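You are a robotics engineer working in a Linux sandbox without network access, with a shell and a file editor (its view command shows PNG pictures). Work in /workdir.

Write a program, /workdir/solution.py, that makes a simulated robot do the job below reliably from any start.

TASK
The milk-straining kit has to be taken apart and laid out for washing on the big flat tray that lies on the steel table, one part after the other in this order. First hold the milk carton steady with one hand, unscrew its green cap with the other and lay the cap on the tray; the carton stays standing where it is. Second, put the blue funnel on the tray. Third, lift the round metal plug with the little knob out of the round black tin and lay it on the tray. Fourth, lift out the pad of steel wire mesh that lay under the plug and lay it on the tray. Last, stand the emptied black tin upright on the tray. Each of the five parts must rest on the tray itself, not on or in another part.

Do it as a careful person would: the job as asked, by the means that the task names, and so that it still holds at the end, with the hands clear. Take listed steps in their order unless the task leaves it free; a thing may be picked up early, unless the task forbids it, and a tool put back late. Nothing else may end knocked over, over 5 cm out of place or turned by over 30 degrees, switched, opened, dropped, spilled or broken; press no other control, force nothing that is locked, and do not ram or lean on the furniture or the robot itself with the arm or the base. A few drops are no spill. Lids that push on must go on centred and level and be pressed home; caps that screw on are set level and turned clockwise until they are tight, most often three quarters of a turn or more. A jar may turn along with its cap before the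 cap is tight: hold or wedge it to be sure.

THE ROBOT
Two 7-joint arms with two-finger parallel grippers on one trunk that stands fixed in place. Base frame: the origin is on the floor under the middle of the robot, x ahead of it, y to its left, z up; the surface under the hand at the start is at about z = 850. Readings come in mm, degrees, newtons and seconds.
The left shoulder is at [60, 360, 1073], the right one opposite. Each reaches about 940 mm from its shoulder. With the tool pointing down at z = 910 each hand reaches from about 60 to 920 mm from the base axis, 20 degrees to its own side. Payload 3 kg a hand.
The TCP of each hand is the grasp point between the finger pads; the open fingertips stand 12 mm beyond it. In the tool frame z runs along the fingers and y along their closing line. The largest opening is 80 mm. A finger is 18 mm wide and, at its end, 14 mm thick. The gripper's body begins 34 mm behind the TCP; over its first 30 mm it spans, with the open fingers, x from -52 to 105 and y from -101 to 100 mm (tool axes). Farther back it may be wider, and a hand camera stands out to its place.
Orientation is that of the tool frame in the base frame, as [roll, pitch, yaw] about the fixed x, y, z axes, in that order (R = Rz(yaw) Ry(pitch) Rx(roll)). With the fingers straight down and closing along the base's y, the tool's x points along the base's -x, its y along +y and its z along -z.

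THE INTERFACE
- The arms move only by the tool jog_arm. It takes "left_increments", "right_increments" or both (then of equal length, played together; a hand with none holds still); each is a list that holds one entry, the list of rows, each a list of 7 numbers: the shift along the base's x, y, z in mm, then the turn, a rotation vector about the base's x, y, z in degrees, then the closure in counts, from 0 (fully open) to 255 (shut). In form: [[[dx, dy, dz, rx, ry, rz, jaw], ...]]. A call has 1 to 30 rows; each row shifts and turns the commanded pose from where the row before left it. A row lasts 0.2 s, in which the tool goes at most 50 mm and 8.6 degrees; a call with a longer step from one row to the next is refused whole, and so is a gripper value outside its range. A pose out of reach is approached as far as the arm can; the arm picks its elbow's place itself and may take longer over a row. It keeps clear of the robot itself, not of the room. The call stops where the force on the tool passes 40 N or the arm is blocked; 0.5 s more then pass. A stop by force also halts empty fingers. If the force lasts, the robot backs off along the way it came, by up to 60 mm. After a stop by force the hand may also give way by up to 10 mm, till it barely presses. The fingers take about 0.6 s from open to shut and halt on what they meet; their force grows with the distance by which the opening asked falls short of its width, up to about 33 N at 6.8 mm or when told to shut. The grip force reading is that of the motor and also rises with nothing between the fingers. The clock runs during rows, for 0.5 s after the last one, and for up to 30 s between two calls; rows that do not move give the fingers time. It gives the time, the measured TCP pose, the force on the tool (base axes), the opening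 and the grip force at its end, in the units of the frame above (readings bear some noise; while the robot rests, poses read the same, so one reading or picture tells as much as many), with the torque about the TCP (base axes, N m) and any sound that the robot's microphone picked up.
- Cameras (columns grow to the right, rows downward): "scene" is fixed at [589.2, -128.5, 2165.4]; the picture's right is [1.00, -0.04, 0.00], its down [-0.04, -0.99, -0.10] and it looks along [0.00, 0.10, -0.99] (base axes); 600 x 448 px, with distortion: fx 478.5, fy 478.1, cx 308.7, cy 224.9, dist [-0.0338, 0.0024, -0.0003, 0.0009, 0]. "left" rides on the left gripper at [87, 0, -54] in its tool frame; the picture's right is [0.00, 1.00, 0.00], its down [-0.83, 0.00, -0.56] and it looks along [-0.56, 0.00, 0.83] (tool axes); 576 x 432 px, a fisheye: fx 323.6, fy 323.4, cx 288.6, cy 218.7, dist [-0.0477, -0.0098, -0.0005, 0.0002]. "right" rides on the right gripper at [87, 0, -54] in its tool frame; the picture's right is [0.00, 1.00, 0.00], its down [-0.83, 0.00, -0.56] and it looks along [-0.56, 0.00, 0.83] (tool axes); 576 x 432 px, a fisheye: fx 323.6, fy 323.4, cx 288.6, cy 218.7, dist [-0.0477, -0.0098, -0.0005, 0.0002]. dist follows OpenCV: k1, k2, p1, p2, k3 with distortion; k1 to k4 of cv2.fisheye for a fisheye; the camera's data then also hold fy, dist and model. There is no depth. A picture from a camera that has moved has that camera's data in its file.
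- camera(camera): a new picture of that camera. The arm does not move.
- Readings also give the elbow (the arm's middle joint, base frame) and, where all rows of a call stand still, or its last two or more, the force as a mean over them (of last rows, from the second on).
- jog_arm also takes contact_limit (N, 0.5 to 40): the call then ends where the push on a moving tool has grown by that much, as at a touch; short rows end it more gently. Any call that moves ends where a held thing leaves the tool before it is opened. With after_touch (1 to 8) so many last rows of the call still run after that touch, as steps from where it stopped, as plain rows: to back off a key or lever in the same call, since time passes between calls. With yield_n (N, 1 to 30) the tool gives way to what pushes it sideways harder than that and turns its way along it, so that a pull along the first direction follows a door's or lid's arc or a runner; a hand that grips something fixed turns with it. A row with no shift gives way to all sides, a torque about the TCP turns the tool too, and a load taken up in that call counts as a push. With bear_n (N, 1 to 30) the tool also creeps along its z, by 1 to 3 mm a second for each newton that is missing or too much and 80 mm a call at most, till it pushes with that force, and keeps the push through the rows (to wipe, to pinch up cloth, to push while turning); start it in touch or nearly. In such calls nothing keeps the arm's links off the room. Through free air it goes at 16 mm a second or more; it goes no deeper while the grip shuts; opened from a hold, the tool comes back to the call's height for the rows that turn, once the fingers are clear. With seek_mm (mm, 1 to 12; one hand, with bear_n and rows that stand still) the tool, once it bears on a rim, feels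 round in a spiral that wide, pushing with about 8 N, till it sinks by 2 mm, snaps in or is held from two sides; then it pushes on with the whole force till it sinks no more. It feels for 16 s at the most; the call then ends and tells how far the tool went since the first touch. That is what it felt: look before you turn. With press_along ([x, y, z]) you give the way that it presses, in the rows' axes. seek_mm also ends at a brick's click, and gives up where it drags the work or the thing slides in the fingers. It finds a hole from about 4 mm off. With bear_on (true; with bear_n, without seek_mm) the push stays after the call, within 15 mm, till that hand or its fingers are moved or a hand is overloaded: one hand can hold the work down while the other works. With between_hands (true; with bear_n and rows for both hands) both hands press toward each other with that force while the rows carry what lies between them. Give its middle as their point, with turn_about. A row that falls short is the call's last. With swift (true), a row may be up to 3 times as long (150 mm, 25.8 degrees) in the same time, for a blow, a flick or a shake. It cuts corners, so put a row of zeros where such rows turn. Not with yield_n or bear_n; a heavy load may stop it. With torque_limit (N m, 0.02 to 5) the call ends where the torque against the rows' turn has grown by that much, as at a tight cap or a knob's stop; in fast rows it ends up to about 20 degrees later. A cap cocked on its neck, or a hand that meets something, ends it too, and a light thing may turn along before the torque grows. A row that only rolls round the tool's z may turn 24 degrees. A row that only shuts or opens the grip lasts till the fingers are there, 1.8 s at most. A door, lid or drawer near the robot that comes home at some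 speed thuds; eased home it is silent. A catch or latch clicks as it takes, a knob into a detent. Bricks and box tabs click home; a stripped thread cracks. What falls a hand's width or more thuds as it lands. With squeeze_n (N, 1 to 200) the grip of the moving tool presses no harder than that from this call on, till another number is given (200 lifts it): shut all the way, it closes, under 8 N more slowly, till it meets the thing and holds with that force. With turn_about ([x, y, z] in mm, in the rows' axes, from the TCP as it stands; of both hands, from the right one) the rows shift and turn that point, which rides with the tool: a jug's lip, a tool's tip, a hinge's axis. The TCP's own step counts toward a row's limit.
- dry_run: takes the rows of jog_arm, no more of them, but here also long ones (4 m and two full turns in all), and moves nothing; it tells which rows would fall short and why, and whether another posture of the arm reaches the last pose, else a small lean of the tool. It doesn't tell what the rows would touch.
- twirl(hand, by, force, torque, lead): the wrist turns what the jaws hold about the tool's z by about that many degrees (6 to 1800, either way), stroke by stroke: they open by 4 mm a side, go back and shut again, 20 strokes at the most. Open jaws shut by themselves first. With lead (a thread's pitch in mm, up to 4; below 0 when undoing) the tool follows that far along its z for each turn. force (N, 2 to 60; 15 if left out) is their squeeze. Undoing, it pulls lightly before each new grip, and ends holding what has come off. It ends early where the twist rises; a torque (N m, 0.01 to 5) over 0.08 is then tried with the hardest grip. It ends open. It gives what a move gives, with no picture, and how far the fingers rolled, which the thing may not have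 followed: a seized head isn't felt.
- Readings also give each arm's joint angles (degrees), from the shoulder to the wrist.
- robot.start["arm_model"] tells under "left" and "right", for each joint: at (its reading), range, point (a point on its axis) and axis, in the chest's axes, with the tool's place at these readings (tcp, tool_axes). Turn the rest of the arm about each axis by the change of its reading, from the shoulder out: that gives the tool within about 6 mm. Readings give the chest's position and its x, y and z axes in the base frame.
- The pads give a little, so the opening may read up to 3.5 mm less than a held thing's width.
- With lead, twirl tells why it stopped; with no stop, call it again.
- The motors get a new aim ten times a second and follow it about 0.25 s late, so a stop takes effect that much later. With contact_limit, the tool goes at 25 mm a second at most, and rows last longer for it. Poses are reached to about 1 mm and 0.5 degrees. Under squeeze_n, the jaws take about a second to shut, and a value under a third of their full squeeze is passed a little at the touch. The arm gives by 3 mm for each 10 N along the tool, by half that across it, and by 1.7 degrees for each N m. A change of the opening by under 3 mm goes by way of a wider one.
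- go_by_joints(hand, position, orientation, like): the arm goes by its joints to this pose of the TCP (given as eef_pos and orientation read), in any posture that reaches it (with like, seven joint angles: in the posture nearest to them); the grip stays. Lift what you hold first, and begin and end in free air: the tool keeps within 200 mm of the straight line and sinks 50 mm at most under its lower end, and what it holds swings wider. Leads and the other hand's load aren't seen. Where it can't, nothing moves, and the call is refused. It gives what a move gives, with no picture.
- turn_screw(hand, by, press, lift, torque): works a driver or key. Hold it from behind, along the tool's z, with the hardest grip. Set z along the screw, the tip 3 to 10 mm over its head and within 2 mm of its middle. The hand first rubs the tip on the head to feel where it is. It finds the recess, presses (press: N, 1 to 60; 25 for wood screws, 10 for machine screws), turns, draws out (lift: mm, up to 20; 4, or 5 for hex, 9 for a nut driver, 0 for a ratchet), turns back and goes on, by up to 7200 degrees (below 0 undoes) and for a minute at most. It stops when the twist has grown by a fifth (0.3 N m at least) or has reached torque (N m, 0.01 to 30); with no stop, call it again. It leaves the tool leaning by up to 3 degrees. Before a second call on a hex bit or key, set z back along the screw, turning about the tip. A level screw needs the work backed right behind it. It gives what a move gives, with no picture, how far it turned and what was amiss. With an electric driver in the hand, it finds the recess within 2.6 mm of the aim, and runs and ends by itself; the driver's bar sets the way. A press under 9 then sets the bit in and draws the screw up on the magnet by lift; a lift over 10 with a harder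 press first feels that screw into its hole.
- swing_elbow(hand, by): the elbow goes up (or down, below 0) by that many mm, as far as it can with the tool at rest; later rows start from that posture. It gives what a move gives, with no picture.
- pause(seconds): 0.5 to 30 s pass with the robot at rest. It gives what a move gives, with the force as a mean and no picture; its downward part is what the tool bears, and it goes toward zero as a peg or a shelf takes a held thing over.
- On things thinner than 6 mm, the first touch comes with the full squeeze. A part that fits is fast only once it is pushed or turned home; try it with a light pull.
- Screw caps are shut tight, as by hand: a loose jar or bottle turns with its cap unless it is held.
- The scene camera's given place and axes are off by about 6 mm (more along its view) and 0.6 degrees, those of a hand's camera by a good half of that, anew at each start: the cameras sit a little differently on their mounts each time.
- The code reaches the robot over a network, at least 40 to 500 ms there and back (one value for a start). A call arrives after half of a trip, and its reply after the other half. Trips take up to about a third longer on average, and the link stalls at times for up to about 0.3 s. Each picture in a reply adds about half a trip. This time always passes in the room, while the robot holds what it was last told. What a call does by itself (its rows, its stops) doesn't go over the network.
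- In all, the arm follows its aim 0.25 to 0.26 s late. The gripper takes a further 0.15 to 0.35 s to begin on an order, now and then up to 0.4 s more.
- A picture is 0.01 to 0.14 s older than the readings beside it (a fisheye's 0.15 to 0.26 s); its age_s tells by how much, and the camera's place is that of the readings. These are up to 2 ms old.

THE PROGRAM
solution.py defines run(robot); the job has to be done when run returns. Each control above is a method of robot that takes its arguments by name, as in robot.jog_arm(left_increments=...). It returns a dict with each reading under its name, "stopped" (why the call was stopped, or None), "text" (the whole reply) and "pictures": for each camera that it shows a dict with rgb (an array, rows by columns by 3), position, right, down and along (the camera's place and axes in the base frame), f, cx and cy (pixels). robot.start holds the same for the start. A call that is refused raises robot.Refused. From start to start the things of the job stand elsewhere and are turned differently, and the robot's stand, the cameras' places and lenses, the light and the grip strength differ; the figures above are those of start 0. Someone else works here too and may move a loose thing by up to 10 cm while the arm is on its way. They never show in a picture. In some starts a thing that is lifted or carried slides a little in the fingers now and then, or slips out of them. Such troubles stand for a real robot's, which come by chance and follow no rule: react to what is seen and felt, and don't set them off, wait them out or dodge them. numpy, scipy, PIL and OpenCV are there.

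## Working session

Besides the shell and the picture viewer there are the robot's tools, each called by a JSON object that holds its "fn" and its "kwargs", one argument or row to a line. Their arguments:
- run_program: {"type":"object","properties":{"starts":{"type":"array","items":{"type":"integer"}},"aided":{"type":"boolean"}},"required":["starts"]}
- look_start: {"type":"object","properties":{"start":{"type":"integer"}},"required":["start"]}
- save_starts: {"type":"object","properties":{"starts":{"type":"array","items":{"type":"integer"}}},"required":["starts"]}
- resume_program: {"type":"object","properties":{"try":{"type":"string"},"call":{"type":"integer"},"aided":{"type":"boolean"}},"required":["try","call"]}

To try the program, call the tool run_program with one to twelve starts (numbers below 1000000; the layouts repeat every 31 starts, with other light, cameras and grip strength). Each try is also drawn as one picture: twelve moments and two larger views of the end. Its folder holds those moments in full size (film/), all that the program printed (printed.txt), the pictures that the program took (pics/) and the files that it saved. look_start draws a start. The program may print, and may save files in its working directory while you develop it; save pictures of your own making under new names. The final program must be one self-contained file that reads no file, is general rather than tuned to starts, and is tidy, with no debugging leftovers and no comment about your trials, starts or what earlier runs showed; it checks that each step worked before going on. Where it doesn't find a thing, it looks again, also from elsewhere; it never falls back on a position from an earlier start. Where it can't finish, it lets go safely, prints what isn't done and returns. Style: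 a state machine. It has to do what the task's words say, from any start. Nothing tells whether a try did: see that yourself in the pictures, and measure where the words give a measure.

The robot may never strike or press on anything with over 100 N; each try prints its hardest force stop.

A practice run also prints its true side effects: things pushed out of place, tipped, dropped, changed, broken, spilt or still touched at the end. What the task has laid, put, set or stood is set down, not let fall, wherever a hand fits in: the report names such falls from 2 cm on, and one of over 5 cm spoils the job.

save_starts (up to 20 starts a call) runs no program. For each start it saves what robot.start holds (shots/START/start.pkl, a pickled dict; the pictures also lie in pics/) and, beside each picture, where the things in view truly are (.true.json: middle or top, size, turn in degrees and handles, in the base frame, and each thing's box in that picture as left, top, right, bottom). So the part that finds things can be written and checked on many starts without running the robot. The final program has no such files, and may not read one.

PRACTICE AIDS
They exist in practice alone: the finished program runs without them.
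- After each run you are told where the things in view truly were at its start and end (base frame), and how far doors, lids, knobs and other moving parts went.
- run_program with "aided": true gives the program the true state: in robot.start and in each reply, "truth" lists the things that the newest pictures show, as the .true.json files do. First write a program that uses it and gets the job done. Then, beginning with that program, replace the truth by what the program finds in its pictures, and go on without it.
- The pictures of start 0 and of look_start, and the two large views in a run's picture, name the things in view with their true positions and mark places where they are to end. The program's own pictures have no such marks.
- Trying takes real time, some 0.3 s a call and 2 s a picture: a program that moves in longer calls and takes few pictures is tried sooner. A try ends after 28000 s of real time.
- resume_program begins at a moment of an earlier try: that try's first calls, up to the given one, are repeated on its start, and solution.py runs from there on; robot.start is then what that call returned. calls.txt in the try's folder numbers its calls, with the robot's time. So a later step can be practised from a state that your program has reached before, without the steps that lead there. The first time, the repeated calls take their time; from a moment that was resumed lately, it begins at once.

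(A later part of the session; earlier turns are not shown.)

```bash
cd /workdir && cat src/d_plan.py src/e_body.py
```

```text
# ---------------------------------------------------------------------------- planning

Hold = namedtuple("Hold", "score hand tcp axes back joints")

# Ways to hold the carton from the side that stay under the hand that turns the cap:
# (slope of the fingers, height of the TCP, depth of the TCP in the carton, camera on top).
HOLD_STYLES = [(0, TABLE + 172, 22, False), (5, TABLE + 170, 22, False), (10, TABLE + 164, 20, False),
               (18, TABLE + 155, 17, False), (25, TABLE + 145, 14, False),
               (0, TABLE + 120, 22, True), (8, TABLE + 112, 16, True)]
HOLD_ENTRIES = [(65, 0), (48, 0), (60, 30), (55, 55), (35, 62), (20, 68)]     # from so far back and up
CAP_GRIP = CAP_TOP + 2
TRAVEL = CAP_TOP + 55        # at this height an empty hand passes over everything
SWING_HEIGHTS = (TRAVEL + 40, TRAVEL + 90, TRAVEL + 150)     # where the holding hand may turn over
REACH = 785                  # level distance from the shoulder at which a hand can still set down


def side_axes(direction, slope, camera_up):
    frame = turn("z", direction) @ turn("y", slope)
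    z, x = frame[:, 0], frame[:, 2] * (1 if camera_up else -1)
    return np.stack([x, np.cross(z, x), z], 1)


def plan_holds(arms, things, hands=HANDS):
    """All ways to hold the carton while the other hand is on the cap, the roomiest first."""
    carton = things["carton"]
    solids = blocks({n: t for n, t in things.items() if n not in ("carton", "cap")})
    carton_block = blocks({"carton": carton})
    random = np.random.default_rng(0)
    holds = []
    for hand in hands:
        arm, turner = arms[hand], arms[OTHER[hand]]
        yaw = bearing(carton.xy - turner.shoulder)
        q_cap, cap_slack = turner.upright([[*carton.xy, CAP_GRIP + up, yaw, 0, 0] for up in (0, 70)])
        if cap_slack.min() < 3:
            continue
        sweep = [(*(carton.xy + 80 * heading(a)), CAP_GRIP + up, 30)
                 for a in range(0, 360, 30) for up in (62, 110, 160)]
        taken = np.concatenate([*turner.links(q_cap), sweep, [(*carton.xy, CAP_GRIP + 220, 50)]])
        for direction in (carton.yaw, carton.yaw + 180):
            for slope, height, depth, camera_up in HOLD_STYLES:
                axes = side_axes(direction, slope, camera_up)
                tcp = np.r_[carton.xy - (CARTON_HALF[0] - depth) * heading(direction), height]
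                backs = [tcp + np.r_[-far * heading(direction), up] for far, up in HOLD_ENTRIES]
                ways = [(np.linspace(tcp, back, 6), np.array([axes] * 6)) for back in backs]
                rooms = [min(gap(riding(np.r_[HAND_BALLS, fingers()], *way), solids).min(),
                             3 * gap(riding(HAND_BALLS, *way)[2:], carton_block).min()) for way in ways]
                entry = np.argmax(np.minimum(rooms, 27) - 1.5 * np.arange(len(rooms)))
                back = backs[entry]
                seeds = random.uniform([-60, -50, -50, 70, -160, -20, -200],
                                       [90, 60, 50, 165, 160, 170, 110], (40, 7))
                q, slack = arm.inverse(tcp, axes, seeds, 40)
                q, slack = q[slack > 4], slack[slack > 4]
                if not len(q):
                    continue
                q_back, slack_back = arm.inverse(back, axes, q)
                q_up, slack_up = arm.inverse(np.r_[back[:2], TRAVEL + 40], axes, q_back)
                links = np.concatenate([arm.links(q), arm.links(q_back)], 1)
                score = np.min([
                    np.minimum(np.minimum(slack, slack_back), slack_up + 3) * 2.5,
                    apart(links, taken) * 0.8,
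                    gap(links, np.concatenate([solids, carton_block])),
                    (links[..., 2] - links[..., 3]).min(1) - CLUTTER + 15,
                    np.full(len(q), min(rooms[entry] * 1.5, 40) - entry)], 0)
                elbow = arm.forward(q)[2][:, 3, 2]
                score += 0.03 * (elbow - 1390) - 0.04 * np.abs(q[:, 2]) - 8 * camera_up
                best = score.argmax()
                holds.append(Hold(score[best], hand, tcp, axes, back, q_back[best]))
    return sorted(holds, key=lambda hold: -hold.score)


def yaws_for(arm, xy):
    """The turns of the tool that are worth trying over a place."""
    return bearing(xy - arm.shoulder) + arm.side * np.arange(-105, 200, 15)


def room(arm, poses, solids, other, opening=80):
    """How much room the arm has at each pose, from its joints' ends, the things and the other arm."""
    q, slack = arm.upright(poses)
    balls = arm.bulk(q, opening=opening)
    return np.min([slack * 4, gap(balls, solids), apart(balls, other) - 10], 0)


def plan_look(arm, target, height, now, solids, other):
    """A pose whose camera looks at the target from that height, from straight above if it can."""
    poses, costs = [], []
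    for lean, tilt in ((0, 18), (0, 30), (16, 0), (30, 0), (42, -10)):
        for yaw in yaws_for(arm, target[:2]):
            for up in (0, 50, 100):
                angles = [yaw, tilt, 0]
                back = (height + up - target[2]) * np.tan(np.radians(lean))
                eye = np.r_[target[:2] - back * heading(yaw), height + up]
                poses.append(np.r_[eye - tool_axes(np.r_[eye, angles]) @ CAMERA_AT, angles])
                costs.append(lean * 0.7 + tilt * 0.1 + up * 0.1 + abs(yaw - now[3]) * 0.04)
    poses = np.array(poses)
    rooms = room(arm, poses, solids, other)
    best = np.argmax(np.minimum(rooms, 35) - costs - 100 * (rooms < 10))
    return poses[best] if rooms[best] >= 10 else None


def lift_needed(balls, solids, tray):
    """By how much each set of balls has to rise to pass over the things and the clutter."""
    side = level_gap(balls, solids)
    margin = np.where(solids[:, 6] > CLUTTER, 30, 18)
    over = np.where(side < balls[..., 3, None] + margin, solids[:, 6], TABLE).max(-1)
    over_tray = (np.abs(local(balls[..., :2], tray)) + balls[..., 3, None] < TRAY_HALF).all(-1)
    over = np.where(over_tray, over, np.maximum(over, CLUTTER))
    return (over + 14 - balls[..., 2] + balls[..., 3]).max(-1)


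def highest(arm, path, heights):
    """These heights along a path, lowered where the arm does not reach them."""
    poses = np.repeat(path[None], 8, 0)
    poses[..., 2] = heights - np.arange(8)[:, None] * 35
    slack = arm.upright(poses.reshape(-1, 6))[1].reshape(8, -1)
    return np.where(slack > 3, poses[..., 2], TABLE).max(0)


def plan_path(arm, start, goal, things, other, load=None):
    """Poses from start to goal: an empty hand passes over everything, a load is carried low."""
    solids, count = blocks(things), 22
    line = goal[:2] - start[:2]
    across = heading(bearing(line) + 90)
    bends = [(0.5, 0)] + [(t, d * s) for t in (0.3, 0.7) for d in (70, 150, 240) for s in (-1, 1)]
    best, best_cost = None, np.inf
    for t, aside in bends:
        corners = np.array([start[:2], start[:2] + line * t + across * aside, goal[:2]])
        gone = np.r_[0, np.cumsum(norm(np.diff(corners, axis=0)) + 1e-3)]
        path = np.linspace(start, goal, count)
        for i in (0, 1):
            path[:, i] = np.interp(np.linspace(0, gone[-1], count), gone, corners[:, i])
        cruise = highest(arm, path, np.maximum(path[:, 2], TRAVEL)) if load is None else 0
        path[:, 2] = min(start[2], goal[2], TABLE + 150)
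        for _ in range(2):
            balls = arm.bulk(arm.upright(path)[0], load)
            path[:, 2] += np.maximum(lift_needed(balls, solids, things["tray"]), 0)
        z = np.r_[start[2], np.maximum(ndimage.maximum_filter1d(path[:, 2], 3), cruise), goal[2]]
        path[:, 2] = np.minimum(np.maximum.accumulate(z), np.maximum.accumulate(z[::-1])[::-1])[1:-1]
        path = np.array([start, *path, goal])
        q, slack = arm.upright(path[1:])
        free = apart(arm.bulk(q), other)
        cost = norm(np.diff(path[:, :3], axis=0)).sum() + 3 * path[:, 2].mean()
        if load is not None:     # what slips should not fall on or into another thing
            over = level_gap(balls[:, -len(load.balls):], solids[solids[:, 6] != TRAY_TOP]) < 25
            cost += 2 * gone[-1] * over.any((1, 2)).mean()
        cost += 15 * max(35 - free[2:].min(), 0) + 15 * max(6 - slack.min(), 0)
        if slack[3 * (load is None):].min() > 1.2 and free.min() > min(12, free[0] - 1) and cost < best_cost:
            best, best_cost = path, cost
            if load is None and aside == 0 and free.min() > 35:
                break
    return best


def plan_wait(arm, now, things, other, swept, load):
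    """The way to a pose near the way to the tray where a load is out of the room that the other arm sweeps."""
    solids, tray = blocks(things), things["tray"]
    spots = (square(320, 40) + now[:2]).reshape(-1, 2)
    poses = np.array([[*xy, z, now[3], 0, 0] for xy in spots[spots[:, 0] > 320] for z in (CLUTTER + 45, TRAVEL)])
    over = (level_gap(poses, solids[solids[:, 6] != TRAY_TOP]) < 50).any(1)
    costs = norm(poses[:, :2] - now[:2]) + norm(poses[:, :2] - tray.xy) + poses[:, 2] + 150 * over
    poses = poses[np.argsort(costs + 2 * np.maximum(np.abs(poses[:, 1]) - 280, 0))]
    for batch in np.array_split(poses, 12):
        for pose in batch[room(arm, batch, solids, swept) > 25][:2]:
            path = plan_path(arm, now, pose, things, other, load)
            if path is not None:
                return path
    return None


def plan_swing(arm, start, goal, solids, other, load=None):
    """Postures that lead from one to another by the joints, clear of the things and the other arm."""
    random = np.random.default_rng(0)
    best, best_score = None, 15
    for spread in [0] + [25] * 40:
        via = np.clip((start + goal) / 2 + random.normal(0, 1, 7) * spread, arm.low + 5, arm.high - 5)
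        way = np.r_[np.linspace(start, via, 12), np.linspace(via, goal, 12)]
        balls = arm.bulk(way, load)
        own = apart(balls[:, 12:], np.array([(*arm.shoulder, z, 80) for z in (900, 1073)]))
        height = (balls[:, 4:, 2] - balls[:, 4:, 3]).min() - CLUTTER
        score = min(gap(balls, solids).min(), apart(balls, other).min(), own.min(), height, 60)
        score -= spread * 0.5
        if score > best_score:
            best, best_score = way[[6, 12, 18, 23]], score
    return best


# How each part is gripped: height of the TCP over its foot, by how much higher it may be, opening on
# the way down, squeeze, and the least and greatest opening that mean it is held.
Grip = namedtuple("Grip", "height leeway opening squeeze least most")
GRIPS = {"cap": Grip(14, 6, 56, 25, 20, 31), "funnel": Grip(102, 8, 60, 25, 9, 24),
         "plug": Grip(23, 6, 50, 30, 12, 24), "pad": Grip(15, 9, 80, 200, 25, 62),
         "tin": Grip(48, 25, 44, 200, 1.5, 12)}
TIPPED_GRIPS = {"cap": Grip(None, 6, 56, 25, 8, 31), "funnel": Grip(None, 6, 60, 200, 9, 24),
                "plug": Grip(None, 6, 80, 200, 50, 72)}
PAD_DEPTH = 26               # the springy pad jumps out of a grip that is any higher over its foot
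PAD_OFFSET = 26              # so far off the tin's middle it can be gripped that deep
OVER_RIM = 43                # with the TCP so far over the tin's foot, a level hand clears its rim


def grip_for(part, thing):
    return (TIPPED_GRIPS if thing.tipped else GRIPS)[part]


def underside(opening):
    """Points of the hand (tool axes) that would meet the tin first."""
    half = opening / 2
    points = [(17, y, -34) for y in np.linspace(0, 92, 24)] + [(17, 97, -37), (20, 101, -45), (28, 103, -68)]
    points += [(9, half + 14, 12), (9, half + 14, -4), (10, half + 26, -22)]
    points += [(-x, y, z) for x, y, z in points]
    points += [(-53, 18, -43), (74, 13, -63), (93, 13, -49), (111, 13, -71)]
    return np.array(points + [(x, -y, z) for x, y, z in points])


def inside(thing, tin):
    return norm(thing.xy - tin.xy) < TIN_WALL


def lowest(poses, opening, floor, tin=None):
    """The least height of the TCP at which the hand keeps off the floor and, inside a tin, its rim."""
    points = np.einsum("nij,kj->nki", tool_axes(poses), underside(opening))
    ground = floor + 2
    if tin:
        walled = norm(points[..., :2] + poses[:, None, :2] - tin.xy) > TIN_WALL - 3
        ground = np.where(walled, tin.z + 74, tin.z + 6)
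    return (ground - points[..., 2]).max(1)


def plan_grasps(arm, part, things, now, other):
    """The ways to grip a part, as scores and poses.

    The hand is as wide as the tin: it gets deep into it only off the middle, rolled to one side.
    For a pad that lies elsewhere in it, the pose is one from which the pad can be slid there.
    """
    thing, tin = things[part], things["tin"]
    grip, yaws = grip_for(part, thing), yaws_for(arm, thing.xy)
    point = placed(part, thing, np.array([0, 0, TIPPED[part][2] if thing.tipped else grip.height]))
    if thing.tipped and part != "cap":
        yaws = [yaw for yaw in thing.yaw + np.arange(-720, 721, 180) if yaws.min() <= yaw <= yaws.max()]
    beside = {name: other_thing for name, other_thing in things.items() if name != part}
    if part == "tin":
        poses = np.array([[*(thing.xy + side * TIN_WALL * heading(yaw + 90)), point[2], yaw, 0, 0]
                          for yaw in yaws for side in (-1, 1)])
        costs = 0.02 * norm(poses[:, :2] - arm.shoulder)
    elif part != "funnel" and inside(thing, tin):
        beside = {name: near for name, near in beside.items() if name == "tray" or not inside(near, tin)}
        out = thing.xy - tin.xy
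        if part == "pad":
            point[:2] = tin.xy + out * min(1, (TIN_WALL - 12 - FOOT[part]) / (norm(out) + 1e-9))
        poses = np.array([[*point, yaw, 0, roll] for yaw in yaws for roll in range(-20, 21, 10)])
        poses[:, 2] = np.maximum(point[2], lowest(poses, grip.opening, thing.z, tin))
        costs = 3 * poses[:, 2] + (2 if thing.tipped else 0.3) * np.abs(poses[:, 5])
        if part == "pad":
            deep = poses[:, 2] < thing.z + PAD_DEPTH
            astride = ~deep & (poses[:, 5] == 0) & (poses[:, 2] < tin.z + OVER_RIM)
            poses[astride, 2] = tin.z + OVER_RIM
            costs[astride] = 3 * poses[astride, 2] + np.abs(heading(poses[astride, 3]) @ out)
            costs[~deep & ~astride] = np.inf
    else:
        if part == "funnel" and thing.tipped:      # the hand leans away from the cone
            poses = np.array([[*point, yaw, 40 if abs(wrap(yaw - thing.yaw)) < 90 else -25, 0] for yaw in yaws])
        else:
            tilts = (0, -15, 15, -30, 30) if thing.fallen or part != "funnel" else (0,)
            poses = np.array([[*(point + [0, 0, up]), yaw, tilt, 0] for yaw in yaws for tilt in tilts
                              for up in ((0, 8) if part == "pad" else (0,))])
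        if part == "cap" and thing.tipped:
            poses = poses[np.abs(wrap(poses[:, 3] - thing.yaw, 90)) < 25]
        poses[:, 2] = np.maximum(poses[:, 2], lowest(poses, grip.opening, thing.z))
        costs = 0.8 * np.abs(poses[:, 4]) + 2 * poses[:, 2]
    rooms = np.min([room(arm, poses + [0, 0, up, 0, 0, 0], blocks(beside), other, grip.opening)
                    for up in (0, 40, 80)], 0)
    usable = (rooms > 1) & np.isfinite(costs)
    poses, rooms, costs = poses[usable], rooms[usable], costs[usable] - costs.min()
    scores = np.minimum(rooms, 40) - 4 * np.maximum(10 - rooms, 0) - costs - 0.03 * np.abs(poses[:, 3] - now[3])
    return list(zip(scores, poses))


def above(pose):
    """The pose from which the hand goes down to grip."""
    return np.r_[pose[:2], max(pose[2] + 50, TABLE + 115), pose[3:5], 0]


# A held part: how it lay, its foot as seen from the TCP (turned with the tool's yaw), balls round that foot.
Load = namedtuple("Load", "hand part thing offset balls")


def loaded(hand, part, thing, pose):
    """The load of a hand that grips the thing in this pose."""
    radius = 78 if part == "funnel" else FOOT[part]
    offset = np.r_[thing.xy, thing.z] - pose[:3]
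    ring = heading(np.arange(0, 360, 20 if radius > 50 else 60)) * max(radius - 10, 0)
    points = np.c_[np.r_[ring, ring[::2] / 2], np.full(len(ring) * 3 // 2, 10)] + offset
    balls = np.c_[points @ tool_axes(pose), np.full(len(points), 10)]
    return Load(hand, part, thing, offset @ turn("z", pose[3]), balls)


# The radius that each part covers, and that it claims on the tray with room for the fingers.
FOOT = {part: max(PROFILE[part])[0] for part in PARTS}
CLAIM = {"cap": 25, "funnel": 78, "plug": 42, "pad": 55, "tin": 108}


def plan_layout(arms, things, hands, barred):
    """A spot on the tray for each part in hands (part: the hands that can bring it), and the cost.

    The first part keeps off the barred spots and off where it has fallen; parts that are not listed stay where they are.
    """
    tray = things["tray"]
    grid = square(TRAY_HALF[0], 12).reshape(-1, 2)
    grid = grid[(np.abs(grid) < TRAY_HALF - 30).all(1)]
    spots = grid @ turn("z", tray.yaw)[:2, :2].T + tray.xy

    def squeeze(slack):
        return np.exp(np.clip(-slack / 12, -20, 12))

    def crowding(part, name, xy):
        need = CLAIM[part] + CLAIM.get(name, 120) + 22 * ("funnel" in (part, name))
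        return squeeze(norm(spots - xy) - need)

    alone = {}
    for part, able in hands.items():
        far = np.min([norm(spots - arms[hand].shoulder) for hand in able], 0) - 95 * (part == "tin")
        alone[part] = squeeze((TRAY_HALF - np.abs(grid)).min(1) - 16 - CLAIM[part])
        alone[part] += squeeze((REACH - far) * 2 + 12) + far / 1500
        for name, thing in things.items():
            if name not in hands and name != "tray":
                alone[part] += crowding(part, name, thing.xy)
    first = next(iter(hands))
    if first in things and things[first].fallen:
        alone[first] += 3 * (norm(spots - things[first].xy) < 65)
    for spot in barred:
        alone[first] += 1e4 * (norm(spots - spot) < 35)
    random = np.random.default_rng(0)
    best, best_cost = None, np.inf
    for _ in range(40):
        chosen = {}
        for part in list(random.permutation(list(hands))) * 5:
            costs = alone[part] + sum(crowding(part, name, spots[i])
                                      for name, i in chosen.items() if name != part)
            chosen[part] = np.argmin(costs if part in chosen else costs * random.uniform(1, 6, len(costs)))
        cost = sum(alone[part][i] + sum(crowding(part, name, spots[j])[i] / 2
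                                        for name, j in chosen.items() if name != part)
                   for part, i in chosen.items())
        if cost < best_cost:
            best, best_cost = chosen, cost
    return {part: spots[i] for part, i in best.items()}, best_cost


def able_hands(arms, thing):
    """The hands that can be expected to reach a thing that stands on the table."""
    able = [hand for hand in HANDS if 300 < norm(thing.xy - arms[hand].shoulder) < 760]
    return able or list(HANDS)


def on_tray(part, things):
    """Whether a part rests on the tray's floor, clear of its rim and of the other parts."""
    thing = things[part]
    clear = [norm(thing.xy - things[name].xy) - FOOT[part] - FOOT[name]
             for name in PARTS if name != part and name in things]
    return min([*clear, *(TRAY_HALF - 12 - FOOT[part] - np.abs(local(thing.xy, things["tray"])))]) > 0


def settled(part, thing, things):
    """The part as it would rest at its place: on the pad, in the tin, across the tray's rim, or flat."""
    thing, tray = replace(thing, z=FLOOR, lean=0), things["tray"]
    if part == "plug" and "pad" in things and norm(thing.xy - things["pad"].xy) < 30:
        return replace(thing, z=things["pad"].z + 35)
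    if part != "tin" and inside(thing, things["tin"]):
        return thing
    place = local(thing.xy, tray)
    beyond = np.abs(place) - TRAY_HALF + 4
    out, axis = beyond.max(), beyond.argmax()
    if out > 0:
        thing.z = TABLE
    if thing.fallen and not thing.tipped and part in ("funnel", "plug", "tin") and abs(out) < FOOT[part] - 4:
        slope = (TRAY_TOP - thing.z) / (FOOT[part] + abs(out))
        thing.z, thing.lean = thing.z + slope * FOOT[part], np.degrees(np.arcsin(slope))
        thing.yaw = tray.yaw + 90 * axis + 180 * (place[axis] * out < 0)
    return thing

# ---------------------------------------------------------------------------- motions

def closure(opening):
    return float(np.clip(255 * (1 - opening / 80), 0, 255))


class Body:
    """The robot's readings, pictures and plain motions."""

    def __init__(self, robot):
        self.robot, self.reading = robot, robot.start
        self.arms = {hand: Arm(robot.start, hand) for hand in HANDS}
        self.jaw = {hand: 0.0 for hand in HANDS}
        self.errors = {hand: None for hand in HANDS}
        self.gains = {}

    def tcp(self, hand):
        return np.array(self.reading[hand + "_eef_pos"])

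    def axes(self, hand):
        return turn("xyz", self.reading[hand + "_orientation"])

    def joints(self, hand):
        return np.array(self.reading[hand + "_joint angles"])

    def opening(self, hand):
        return self.reading[hand + "_grip_width"]

    def pose(self, hand):
        """The pose as tool_axes takes it, with the yaw counted on as the wrist is wound."""
        angles = Rotation.from_matrix(self.axes(hand) @ np.diag([-1.0, 1, -1])).as_euler("ZYX", degrees=True)
        q = self.joints(hand)
        wound = SIDE[hand] * (q[0] + q[2] - q[6])
        angles[0] = wound + wrap(angles[0] - wound)
        return np.r_[self.tcp(hand), angles]

    def other(self, hand):
        """The bulk of the arm that is not this hand's."""
        return self.arms[OTHER[hand]].bulk(self.joints(OTHER[hand]))[0]

    def view(self, hand, picture=None):
        """A new picture; the first one with open fingers also sets the camera's place and colours."""
        picture = picture or self.robot.camera(camera=hand)["pictures"][hand]
        if self.errors[hand] is None and self.opening(hand) > 78:
            self.errors[hand] = mount_error(picture)
        error = np.zeros(3) if self.errors[hand] is None else self.errors[hand]
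        if hand not in self.gains:
            self.gains[hand] = grey_gains(HandView(picture, self.other(hand), 1, error, self.opening(hand)))
        return HandView(picture, self.other(hand), self.gains[hand], error, self.opening(hand))

    def overview(self):
        """A new picture of the fixed camera."""
        picture = self.robot.camera(camera="scene")["pictures"]["scene"]
        return View(picture, np.concatenate([self.other(hand) for hand in HANDS]))

    def call(self, control, **arguments):
        """Run a control and keep its readings; tells why it was stopped, if it was."""
        try:
            self.reading = getattr(self.robot, control)(**arguments)
        except self.robot.Refused as refusal:
            raise Trouble(f"{control} was refused: {refusal}") from None
        return self.reading["stopped"]

    def jog(self, hand, places, frames, **limits):
        """One row to each place and frame in turn; tells whether a touch ended it."""
        places, frames = np.array([self.tcp(hand), *places]), np.array([self.axes(hand), *frames])
        twists = Rotation.from_matrix(frames[1:] @ frames[:-1].transpose(0, 2, 1)).as_rotvec(degrees=True)
        rows = np.c_[np.diff(places, axis=0), twists, np.full(len(twists), self.jaw[hand])].tolist()
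        for first in range(0, len(rows), 30):
            stopped = self.call("jog_arm", **{hand + "_increments": [rows[first:first + 30]]}, **limits)
            if stopped and "left the tool" in stopped:
                raise Slip(f"the part slipped from the {hand} hand")
            if stopped and "as much as was asked" in stopped:
                return True
            if stopped:
                raise Trouble(f"the {hand} arm was stopped: {stopped}")
        if norm(self.tcp(hand) - places[-1]) > 10:
            raise Trouble(f"the {hand} arm fell short")
        return False

    def follow(self, hand, path, step=42):
        """Go through the poses, starting and ending gently, and come to rest."""
        path = np.array([self.pose(hand), *path])
        change = np.diff(path, axis=0)
        rows = np.r_[0, np.cumsum(np.maximum(norm(change[:, :3]) / step, norm(change[:, 3:]) / 7.5) + 1e-6)]
        speeds = np.r_[0.5, np.ones(int(rows[-1])), 0.5, 0.15, 0, 0]
        ticks = np.cumsum(speeds) / speeds.sum() * rows[-1]
        poses = np.stack([np.interp(ticks, rows, column) for column in path.T], 1)
        self.jog(hand, poses[:, :3], tool_axes(poses))

    def slide(self, hand, place, axes=None, step=20, touch=None):
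        """Go straight to a place; with touch (N), tells whether something was met on the way."""
        ends = np.array([self.axes(hand), self.axes(hand) if axes is None else axes])
        twist = Rotation.from_matrix(ends[1] @ ends[0].T).as_rotvec(degrees=True)
        count = int(max(norm(place - self.tcp(hand)) / step, norm(twist) / 4)) + 1
        share = np.r_[np.arange(1, count + 1) / count, 1][:, None]
        frames = Rotation.from_rotvec(share * twist, degrees=True).as_matrix() @ ends[0]
        limits = {"contact_limit": touch} if touch else {}
        return self.jog(hand, self.tcp(hand) + share * (place - self.tcp(hand)), frames, **limits)

    def feel(self, hand, place, axes=None, step=4, touch=3):
        """Slide until something is met; a touch counts only if a second push gets no farther."""
        while self.slide(hand, place, axes, step, touch):
            met = self.tcp(hand)
            if norm(place - met) < 2:
                return False
            probe = met + (place - met) * min(1, 5 / norm(place - met))
            if self.slide(hand, probe, axes, 1, touch) and norm(self.tcp(hand) - met) < 3:
                self.slide(hand, met, axes)
                return True
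        return False

    def rise(self, hand, by, step=20):
        """Go straight up by that much, or as far as the arm reaches."""
        places = self.tcp(hand) + np.outer(np.linspace(by, 0, 7), [0, 0, 1])
        slack = self.arms[hand].inverse(places, self.axes(hand), [self.joints(hand)] * 7)[1]
        self.slide(hand, places[np.argmax(np.r_[slack[:-1], 1] > 0)], step=step)

    def grip(self, hand, opening, squeeze=200):
        """Open or shut the fingers; gives the opening that they came to."""
        self.jaw[hand] = closure(opening)
        self.call("jog_arm", **{hand + "_increments": [[[0] * 6 + [self.jaw[hand]]]]}, squeeze_n=squeeze)
        return self.opening(hand)

    def unscrew(self, hand):
        """Turn what is between the fingers for up to two turns; tells whether it came off in them."""
        stopped = self.call("twirl", hand=hand, by=-720, force=30, torque=1.0, lead=-3)
        off = "come off" in (stopped or "")
        self.jaw[hand] = closure(0 if off else self.opening(hand))
        return off

    def swing(self, hand, postures):
        """Go through the postures by the joints."""
        for q, tcp, axes in zip(postures, *self.arms[hand].forward(postures)[:2]):
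            angles = Rotation.from_matrix(axes @ turn("y", 1e-3)).as_euler("xyz", degrees=True)
            stopped = self.call("go_by_joints", hand=hand, position=tcp.tolist(),
                                orientation=angles.tolist(), like=q.tolist())
            if stopped:
                raise Trouble(f"the {hand} arm was stopped: {stopped}")
```

```bash
cd /workdir && sed -n 1,300p src/f_job.py
```

```text
# ---------------------------------------------------------------------------- the job

PARKED = {hand: np.array([380, -SIDE[hand] * 520, 1300, SIDE[hand] * 40, -12, 0.0]) for hand in HANDS}
LOOKOUTS = [(330, 230, 1330, 0, 0), (420, 200, 1330, 0, 30), (560, 210, 1280, 0, 0), (330, 330, 1250, -35, 10)]
TRUSTED = {"carton": 0.35, "cap": 0.35, "funnel": 0.35, "plug": 0.33, "pad": 0.5, "tin": 0.4, "tray": 0.35}
PATIENCE = 12                # so often a state may be entered for one part


class Job:
    """The state machine: each state is a method that returns the next state."""

    def __init__(self, robot):
        self.body = Body(robot)
        self.arms = self.body.arms
        self.things = {}         # where everything rests, as last seen
        self.done = set()        # the parts that were laid on the tray
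        self.hold = None         # set while a hand is at the carton
        self.load = None         # set while a part is in a hand
        self.hand = None         # the hand that works on the present part
        self.pose = None         # the pose in which that hand is to grip it
        self.grip = GRIPS["cap"]     # and how
        self.tried = []          # the hands and poses that were tried on it before
        self.fell_at = None      # where it slipped from the hand
        self.mirages = []        # places where it then seemed to lie, and did not
        self.overview = None     # the fixed camera's view of the tray where it is thought to be

    @property
    def part(self):
        return next((part for part in PARTS if part not in self.done), None)

    def run(self):
        state, visits = self.survey, Counter()
        while state:
            visits[state, self.part] += 1
            try:
                state = state() if visits[state, self.part] <= PATIENCE else self.give_up
            except Trouble as trouble:
                print(f"{state.__name__} ({self.part}): {trouble}")
                state = self.recover

    # ---- moving about

    def load_of(self, hand):
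        return self.load if self.load and self.load.hand == hand else None

    def swing(self, hand, posture):
        """Go to a posture by the joints; tells whether there was a clear way."""
        way = plan_swing(self.arms[hand], self.body.joints(hand), posture, blocks(self.things),
                         self.body.other(hand), self.load_of(hand))
        if way is not None:
            self.body.swing(hand, way)
        return way is not None

    def unwind(self, hand):
        """The arm picks its elbow's place itself and can wind its shoulder up: set it upright again."""
        if abs(self.body.joints(hand)[2]) < 75:
            return
        with suppress(Trouble):
            self.body.rise(hand, max(TRAVEL + 110 * bool(self.load) - self.body.tcp(hand)[2], 0))
        for pose in (self.body.pose(hand), PARKED[hand]):
            q, slack = self.arms[hand].upright(pose)
            if slack[0] > 2 and self.swing(hand, q[0]):
                return

    def travel(self, hand, goal):
        load = self.load_of(hand)
        if not load:
            self.unwind(hand)
        path = plan_path(self.arms[hand], self.body.pose(hand), goal, self.things, self.body.other(hand), load)
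        if path is None:
            raise Trouble(f"no clear way for the {hand} hand")
        self.body.follow(hand, path, 28 if load else 42)

    def park(self, hand):
        """Take a hand out of the other's way; with a load, it stays low."""
        pose = PARKED[hand]
        if self.load_of(hand):
            pose = np.r_[pose[:2], TRAVEL, pose[3], self.body.pose(hand)[4:]]
        if norm(self.body.tcp(hand) - pose[:3]) > 20:
            self.travel(hand, pose)

    def lookout(self, hand, x, y, z, yaw, tilt):
        """A picture from high over the table; the figures are those for the left hand."""
        pose = np.array([x, -SIDE[hand] * y, z, -SIDE[hand] * yaw, tilt, 0.0])
        if "tray" in self.things:
            self.travel(hand, pose)
        else:
            self.body.follow(hand, [pose])
        return self.body.view(hand)

    def take_up(self, part, by):
        """Lift the gripped part and make sure that it has come along."""
        self.load = loaded(self.hand, part, self.things.pop(part), self.body.pose(self.hand))
        self.body.rise(self.hand, by, step=10)
        self.check_load()

    def holds(self):
        return self.grip.least < self.body.opening(self.hand) < self.grip.most

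    def check_load(self):
        if not self.holds():
            raise Trouble(f"the {self.load.part} is no longer in the hand")

    def let_go(self, fallen=False):
        """Open the fingers and note where the part must be."""
        pose, load = self.body.pose(self.hand), self.load
        xy = (pose[:3] + turn("z", pose[3]) @ load.offset)[:2]
        self.things[load.part] = settled(load.part, Thing(xy, fallen=fallen or load.thing.fallen), self.things)
        self.load, self.fell_at, self.mirages = None, xy if fallen else None, []
        self.body.grip(self.hand, self.grip.opening)

    # ---- looking

    def look_at(self, hand, target, height=1200):
        """A picture from above a point."""
        pose = plan_look(self.arms[hand], target, height, self.body.pose(hand), blocks(self.things),
                         self.body.other(hand))
        if pose is None:
            raise Trouble(f"the {hand} hand has no view of {np.round(target)}")
        self.body.jaw[hand] = closure(80)
        self.travel(hand, pose)
        return self.body.view(hand)

    def look_at_thing(self, hand, name):
        thing = self.things[name]
        return self.look_at(hand, np.r_[thing.xy, thing.z + LOOKS[name][2]], 1250 if name == "carton" else 1200)

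    def nearest_hand(self, xy):
        """The hand for a look at a place, with the other one out of its way."""
        hand = min(HANDS, key=lambda hand: abs(norm(xy - self.arms[hand].shoulder) - 480))
        self.park(OTHER[hand])
        return hand

    def note(self, name, found):
        """Keep a fit if it is good; gives how far the thing is from where it was thought to be."""
        if found.score < TRUSTED[name]:
            return None
        before = self.things.get(name, found.thing)
        self.things[name] = found.thing
        return norm(found.thing.xy - before.xy)

    def sight(self, view, name):
        """The view less the mirages and, as plug and pad look alike, less the other once it is laid."""
        for xy in self.mirages if name == self.part else ():
            view = view.without([*xy, FLOOR + 10, FOOT[name]])
        twin = {"plug": "pad", "pad": "plug"}.get(name)
        return view.without([*self.things[twin].xy, FLOOR + 12, 40]) if twin in self.done else view

    def spot(self, view, name, reach=115):
        """Find a thing again near its last place, as note does; a fallen plug may be back on the pad."""
        view, guesses, fits = self.sight(view, name), [self.things[name]], []
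        if name == "plug" and guesses[0].fallen and "pad" not in self.done:
            guesses.append(settled(name, replace(guesses[0], xy=self.things["pad"].xy), self.things))
        for guess, distance in zip(guesses, (reach, 25)):
            fits.append(recognise(view, name, guess, distance))
            if fits[-1].thing and name != "carton":
                resting = settled(name, fits[-1].thing, self.things)
                if resting.z != guess.z:
                    fits[-1] = recognise(view, name, resting, 30)
        return self.note(name, best_of(fits))

    def doubt(self, name):
        """A small part that has had a fall is not where it seemed to be: take that place for a mirage."""
        if self.things[name].fallen and name not in PATCHES:
            self.mirages.append(self.things[name].xy)

    def glance(self, view, names):
        """Bring up to date those of the things that happen to be in full view."""
        for name in names:
            if name in self.things and norm(self.things[name].xy - view.eye[:2]) < 300:
                found = refine(view, name, self.things[name], 115)
                if found.seen > 0.8 and found.score > 0.5:
                    self.note(name, found)

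    def seek(self, name):
        """Look for a thing that is not at its last place: all round there, then from the lookouts."""
        last = self.things[name]
        middle = last.xy if self.fell_at is None else self.fell_at

        def shows(view):
            return self.note(name, search(self.sight(view, name), name, last.fallen)) is not None

        self.doubt(name)
        for offset in [(0, 0), *(190 * heading(np.arange(0, 360, 90)))]:
            target = np.r_[np.clip(middle + offset, [280, -600], [950, 600]), TABLE]
            if shows(self.look_at(self.nearest_hand(target[:2]), target, 1280)):
                return
        for lookout in LOOKOUTS:
            for hand in HANDS:
                self.park(OTHER[hand])
                if shows(self.lookout(hand, *lookout)):
                    return
        self.mirages = []
        raise Trouble(f"the {name} is nowhere to be seen")

    # ---- states

    def survey(self):
        """Find the tray, the carton, the funnel and the tin."""
        for hand in HANDS:
            self.body.view(hand, self.body.robot.start["pictures"][hand])
        views, found = [], {}
        for lookout in LOOKOUTS:
            views += [self.lookout(hand, *lookout) for hand in HANDS]
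            found = {name: best_of(search(view, name) for view in views) for name in PATCHES}
            found["tray"] = search_tray(views)
            if all(fit.score >= TRUSTED[name] for name, fit in found.items()):
                for name, fit in found.items():
                    self.note(name, fit)
                self.overview = self.body.overview()
                return self.next_step
        raise Trouble("not seen: " + ", ".join(name for name in found if found[name].score < TRUSTED[name]))

    def next_step(self):
        if not self.things:
            return self.survey
        if self.hold:
            return self.leave_carton
        if self.load:
            return self.place
        if self.part is None:
            return self.inspect
        return self.pick if "cap" in self.things else self.reach_carton

    def reach_carton(self):
        """Look at the carton and bring one hand to its side."""
        hand = self.nearest_hand(self.things["carton"].xy)
        view = self.look_at_thing(hand, "carton")
        moved = self.spot(view, "carton")
        if moved is None:
            self.seek("carton")
        if moved is None or moved > 30:
            raise Trouble("the carton was not where it had been")
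        if not capped(view, self.things["carton"]):
            self.things["cap"] = Thing(self.things["carton"].xy)
            raise Trouble("the cap is not on the carton")
        self.glance(view, ("funnel", "tin"))
        self.park(hand)
        for hold in plan_holds(self.arms, self.things):
            arm = self.arms[hold.hand]
            for height in SWING_HEIGHTS if hold.score > 0 else ():
                q, slack = arm.inverse(np.r_[hold.back[:2], height], hold.axes, hold.joints)
                if slack[0] > 2 and self.swing(hold.hand, q[0]):
                    self.hold, self.hand = hold, OTHER[hold.hand]
                    if self.body.feel(hold.hand, hold.back, hold.axes, step=10, touch=4):
                        raise Trouble("something is in the way beside the carton")
                    return self.hold_carton
        raise Trouble("no way to hold the carton")

    def hold_carton(self):
        """See from above that the carton is still there, then close the fingers on it."""
        hand, before = self.hold.hand, self.things["carton"]
        moved = self.spot(self.look_at_thing(self.hand, "carton"), "carton")
        carton = self.things["carton"]
        twist = wrap(carton.yaw - before.yaw, 180)
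        if moved is None or moved > 10 or abs(twist) > 5:
            raise Trouble("the carton has moved")
        shift, axes = np.r_[carton.xy - before.xy, 0], turn("z", twist) @ self.hold.axes
        self.hold = self.hold._replace(back=self.hold.back + shift, axes=axes)
        self.body.slide(hand, self.hold.back, axes)
        if self.body.feel(hand, self.hold.tcp + shift, axes, step=3, touch=2):
            raise Trouble("the fingers met something on the way to the carton")
        if not 54 < self.body.grip(hand, 0, squeeze=25) < 66:
            raise Trouble("the fingers did not close on the carton")
        return self.unscrew

    def unscrew(self):
        """Turn the cap off the held carton and lift it clear."""
        hand = self.hand
        if self.spot(self.body.view(hand), "carton", 20) is None:
            raise Trouble("the held carton is not seen")
        xy = self.things["carton"].xy
        yaws = yaws_for(self.arms[hand], xy)[1:-1]
        pose = np.r_[xy, CAP_GRIP, min(yaws, key=lambda yaw: abs(yaw - self.body.pose(hand)[3])), 0, 0]
        self.body.jaw[hand] = closure(self.grip.opening)
        self.travel(hand, pose + [0, 0, 55, 0, 0, 0])
        self.body.slide(hand, pose[:3] + [0, 0, 18], tool_axes(pose))
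        if self.body.feel(hand, pose[:3], tool_axes(pose)):
            raise Trouble("the fingers met something over the cap")
        if not any(self.body.unscrew(hand) for _ in range(3)):
            raise Trouble("the cap did not come off")
        self.things["cap"] = Thing(self.body.tcp(hand)[:2], self.body.tcp(hand)[2] - 13)
        self.take_up("cap", 30)
        self.body.follow(hand, [np.r_[self.body.tcp(hand), pose[3:]]])       # unwind the wrist
        return self.place

    def make_way(self, hand, home):
        """Take the hand with the cap aside as far as the other arm needs to rise and to swing home."""
        path, arm, joints = None, self.arms[OTHER[hand]], self.body.joints(OTHER[hand])
        if self.load_of(hand):
            risen = arm.inverse(np.r_[self.hold.back[:2], SWING_HEIGHTS[0]], self.hold.axes, joints)[0][0]
            swept = arm.bulk(np.r_[np.linspace(joints, risen, 3), np.linspace(risen, home, 10)]).reshape(-1, 4)
            path = plan_wait(self.arms[hand], self.body.pose(hand), self.things, self.body.other(hand),
                             swept, self.load)
        if path is None:
            self.park(hand)
        else:
            self.body.follow(hand, path, step=28)

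    def leave_carton(self):
```

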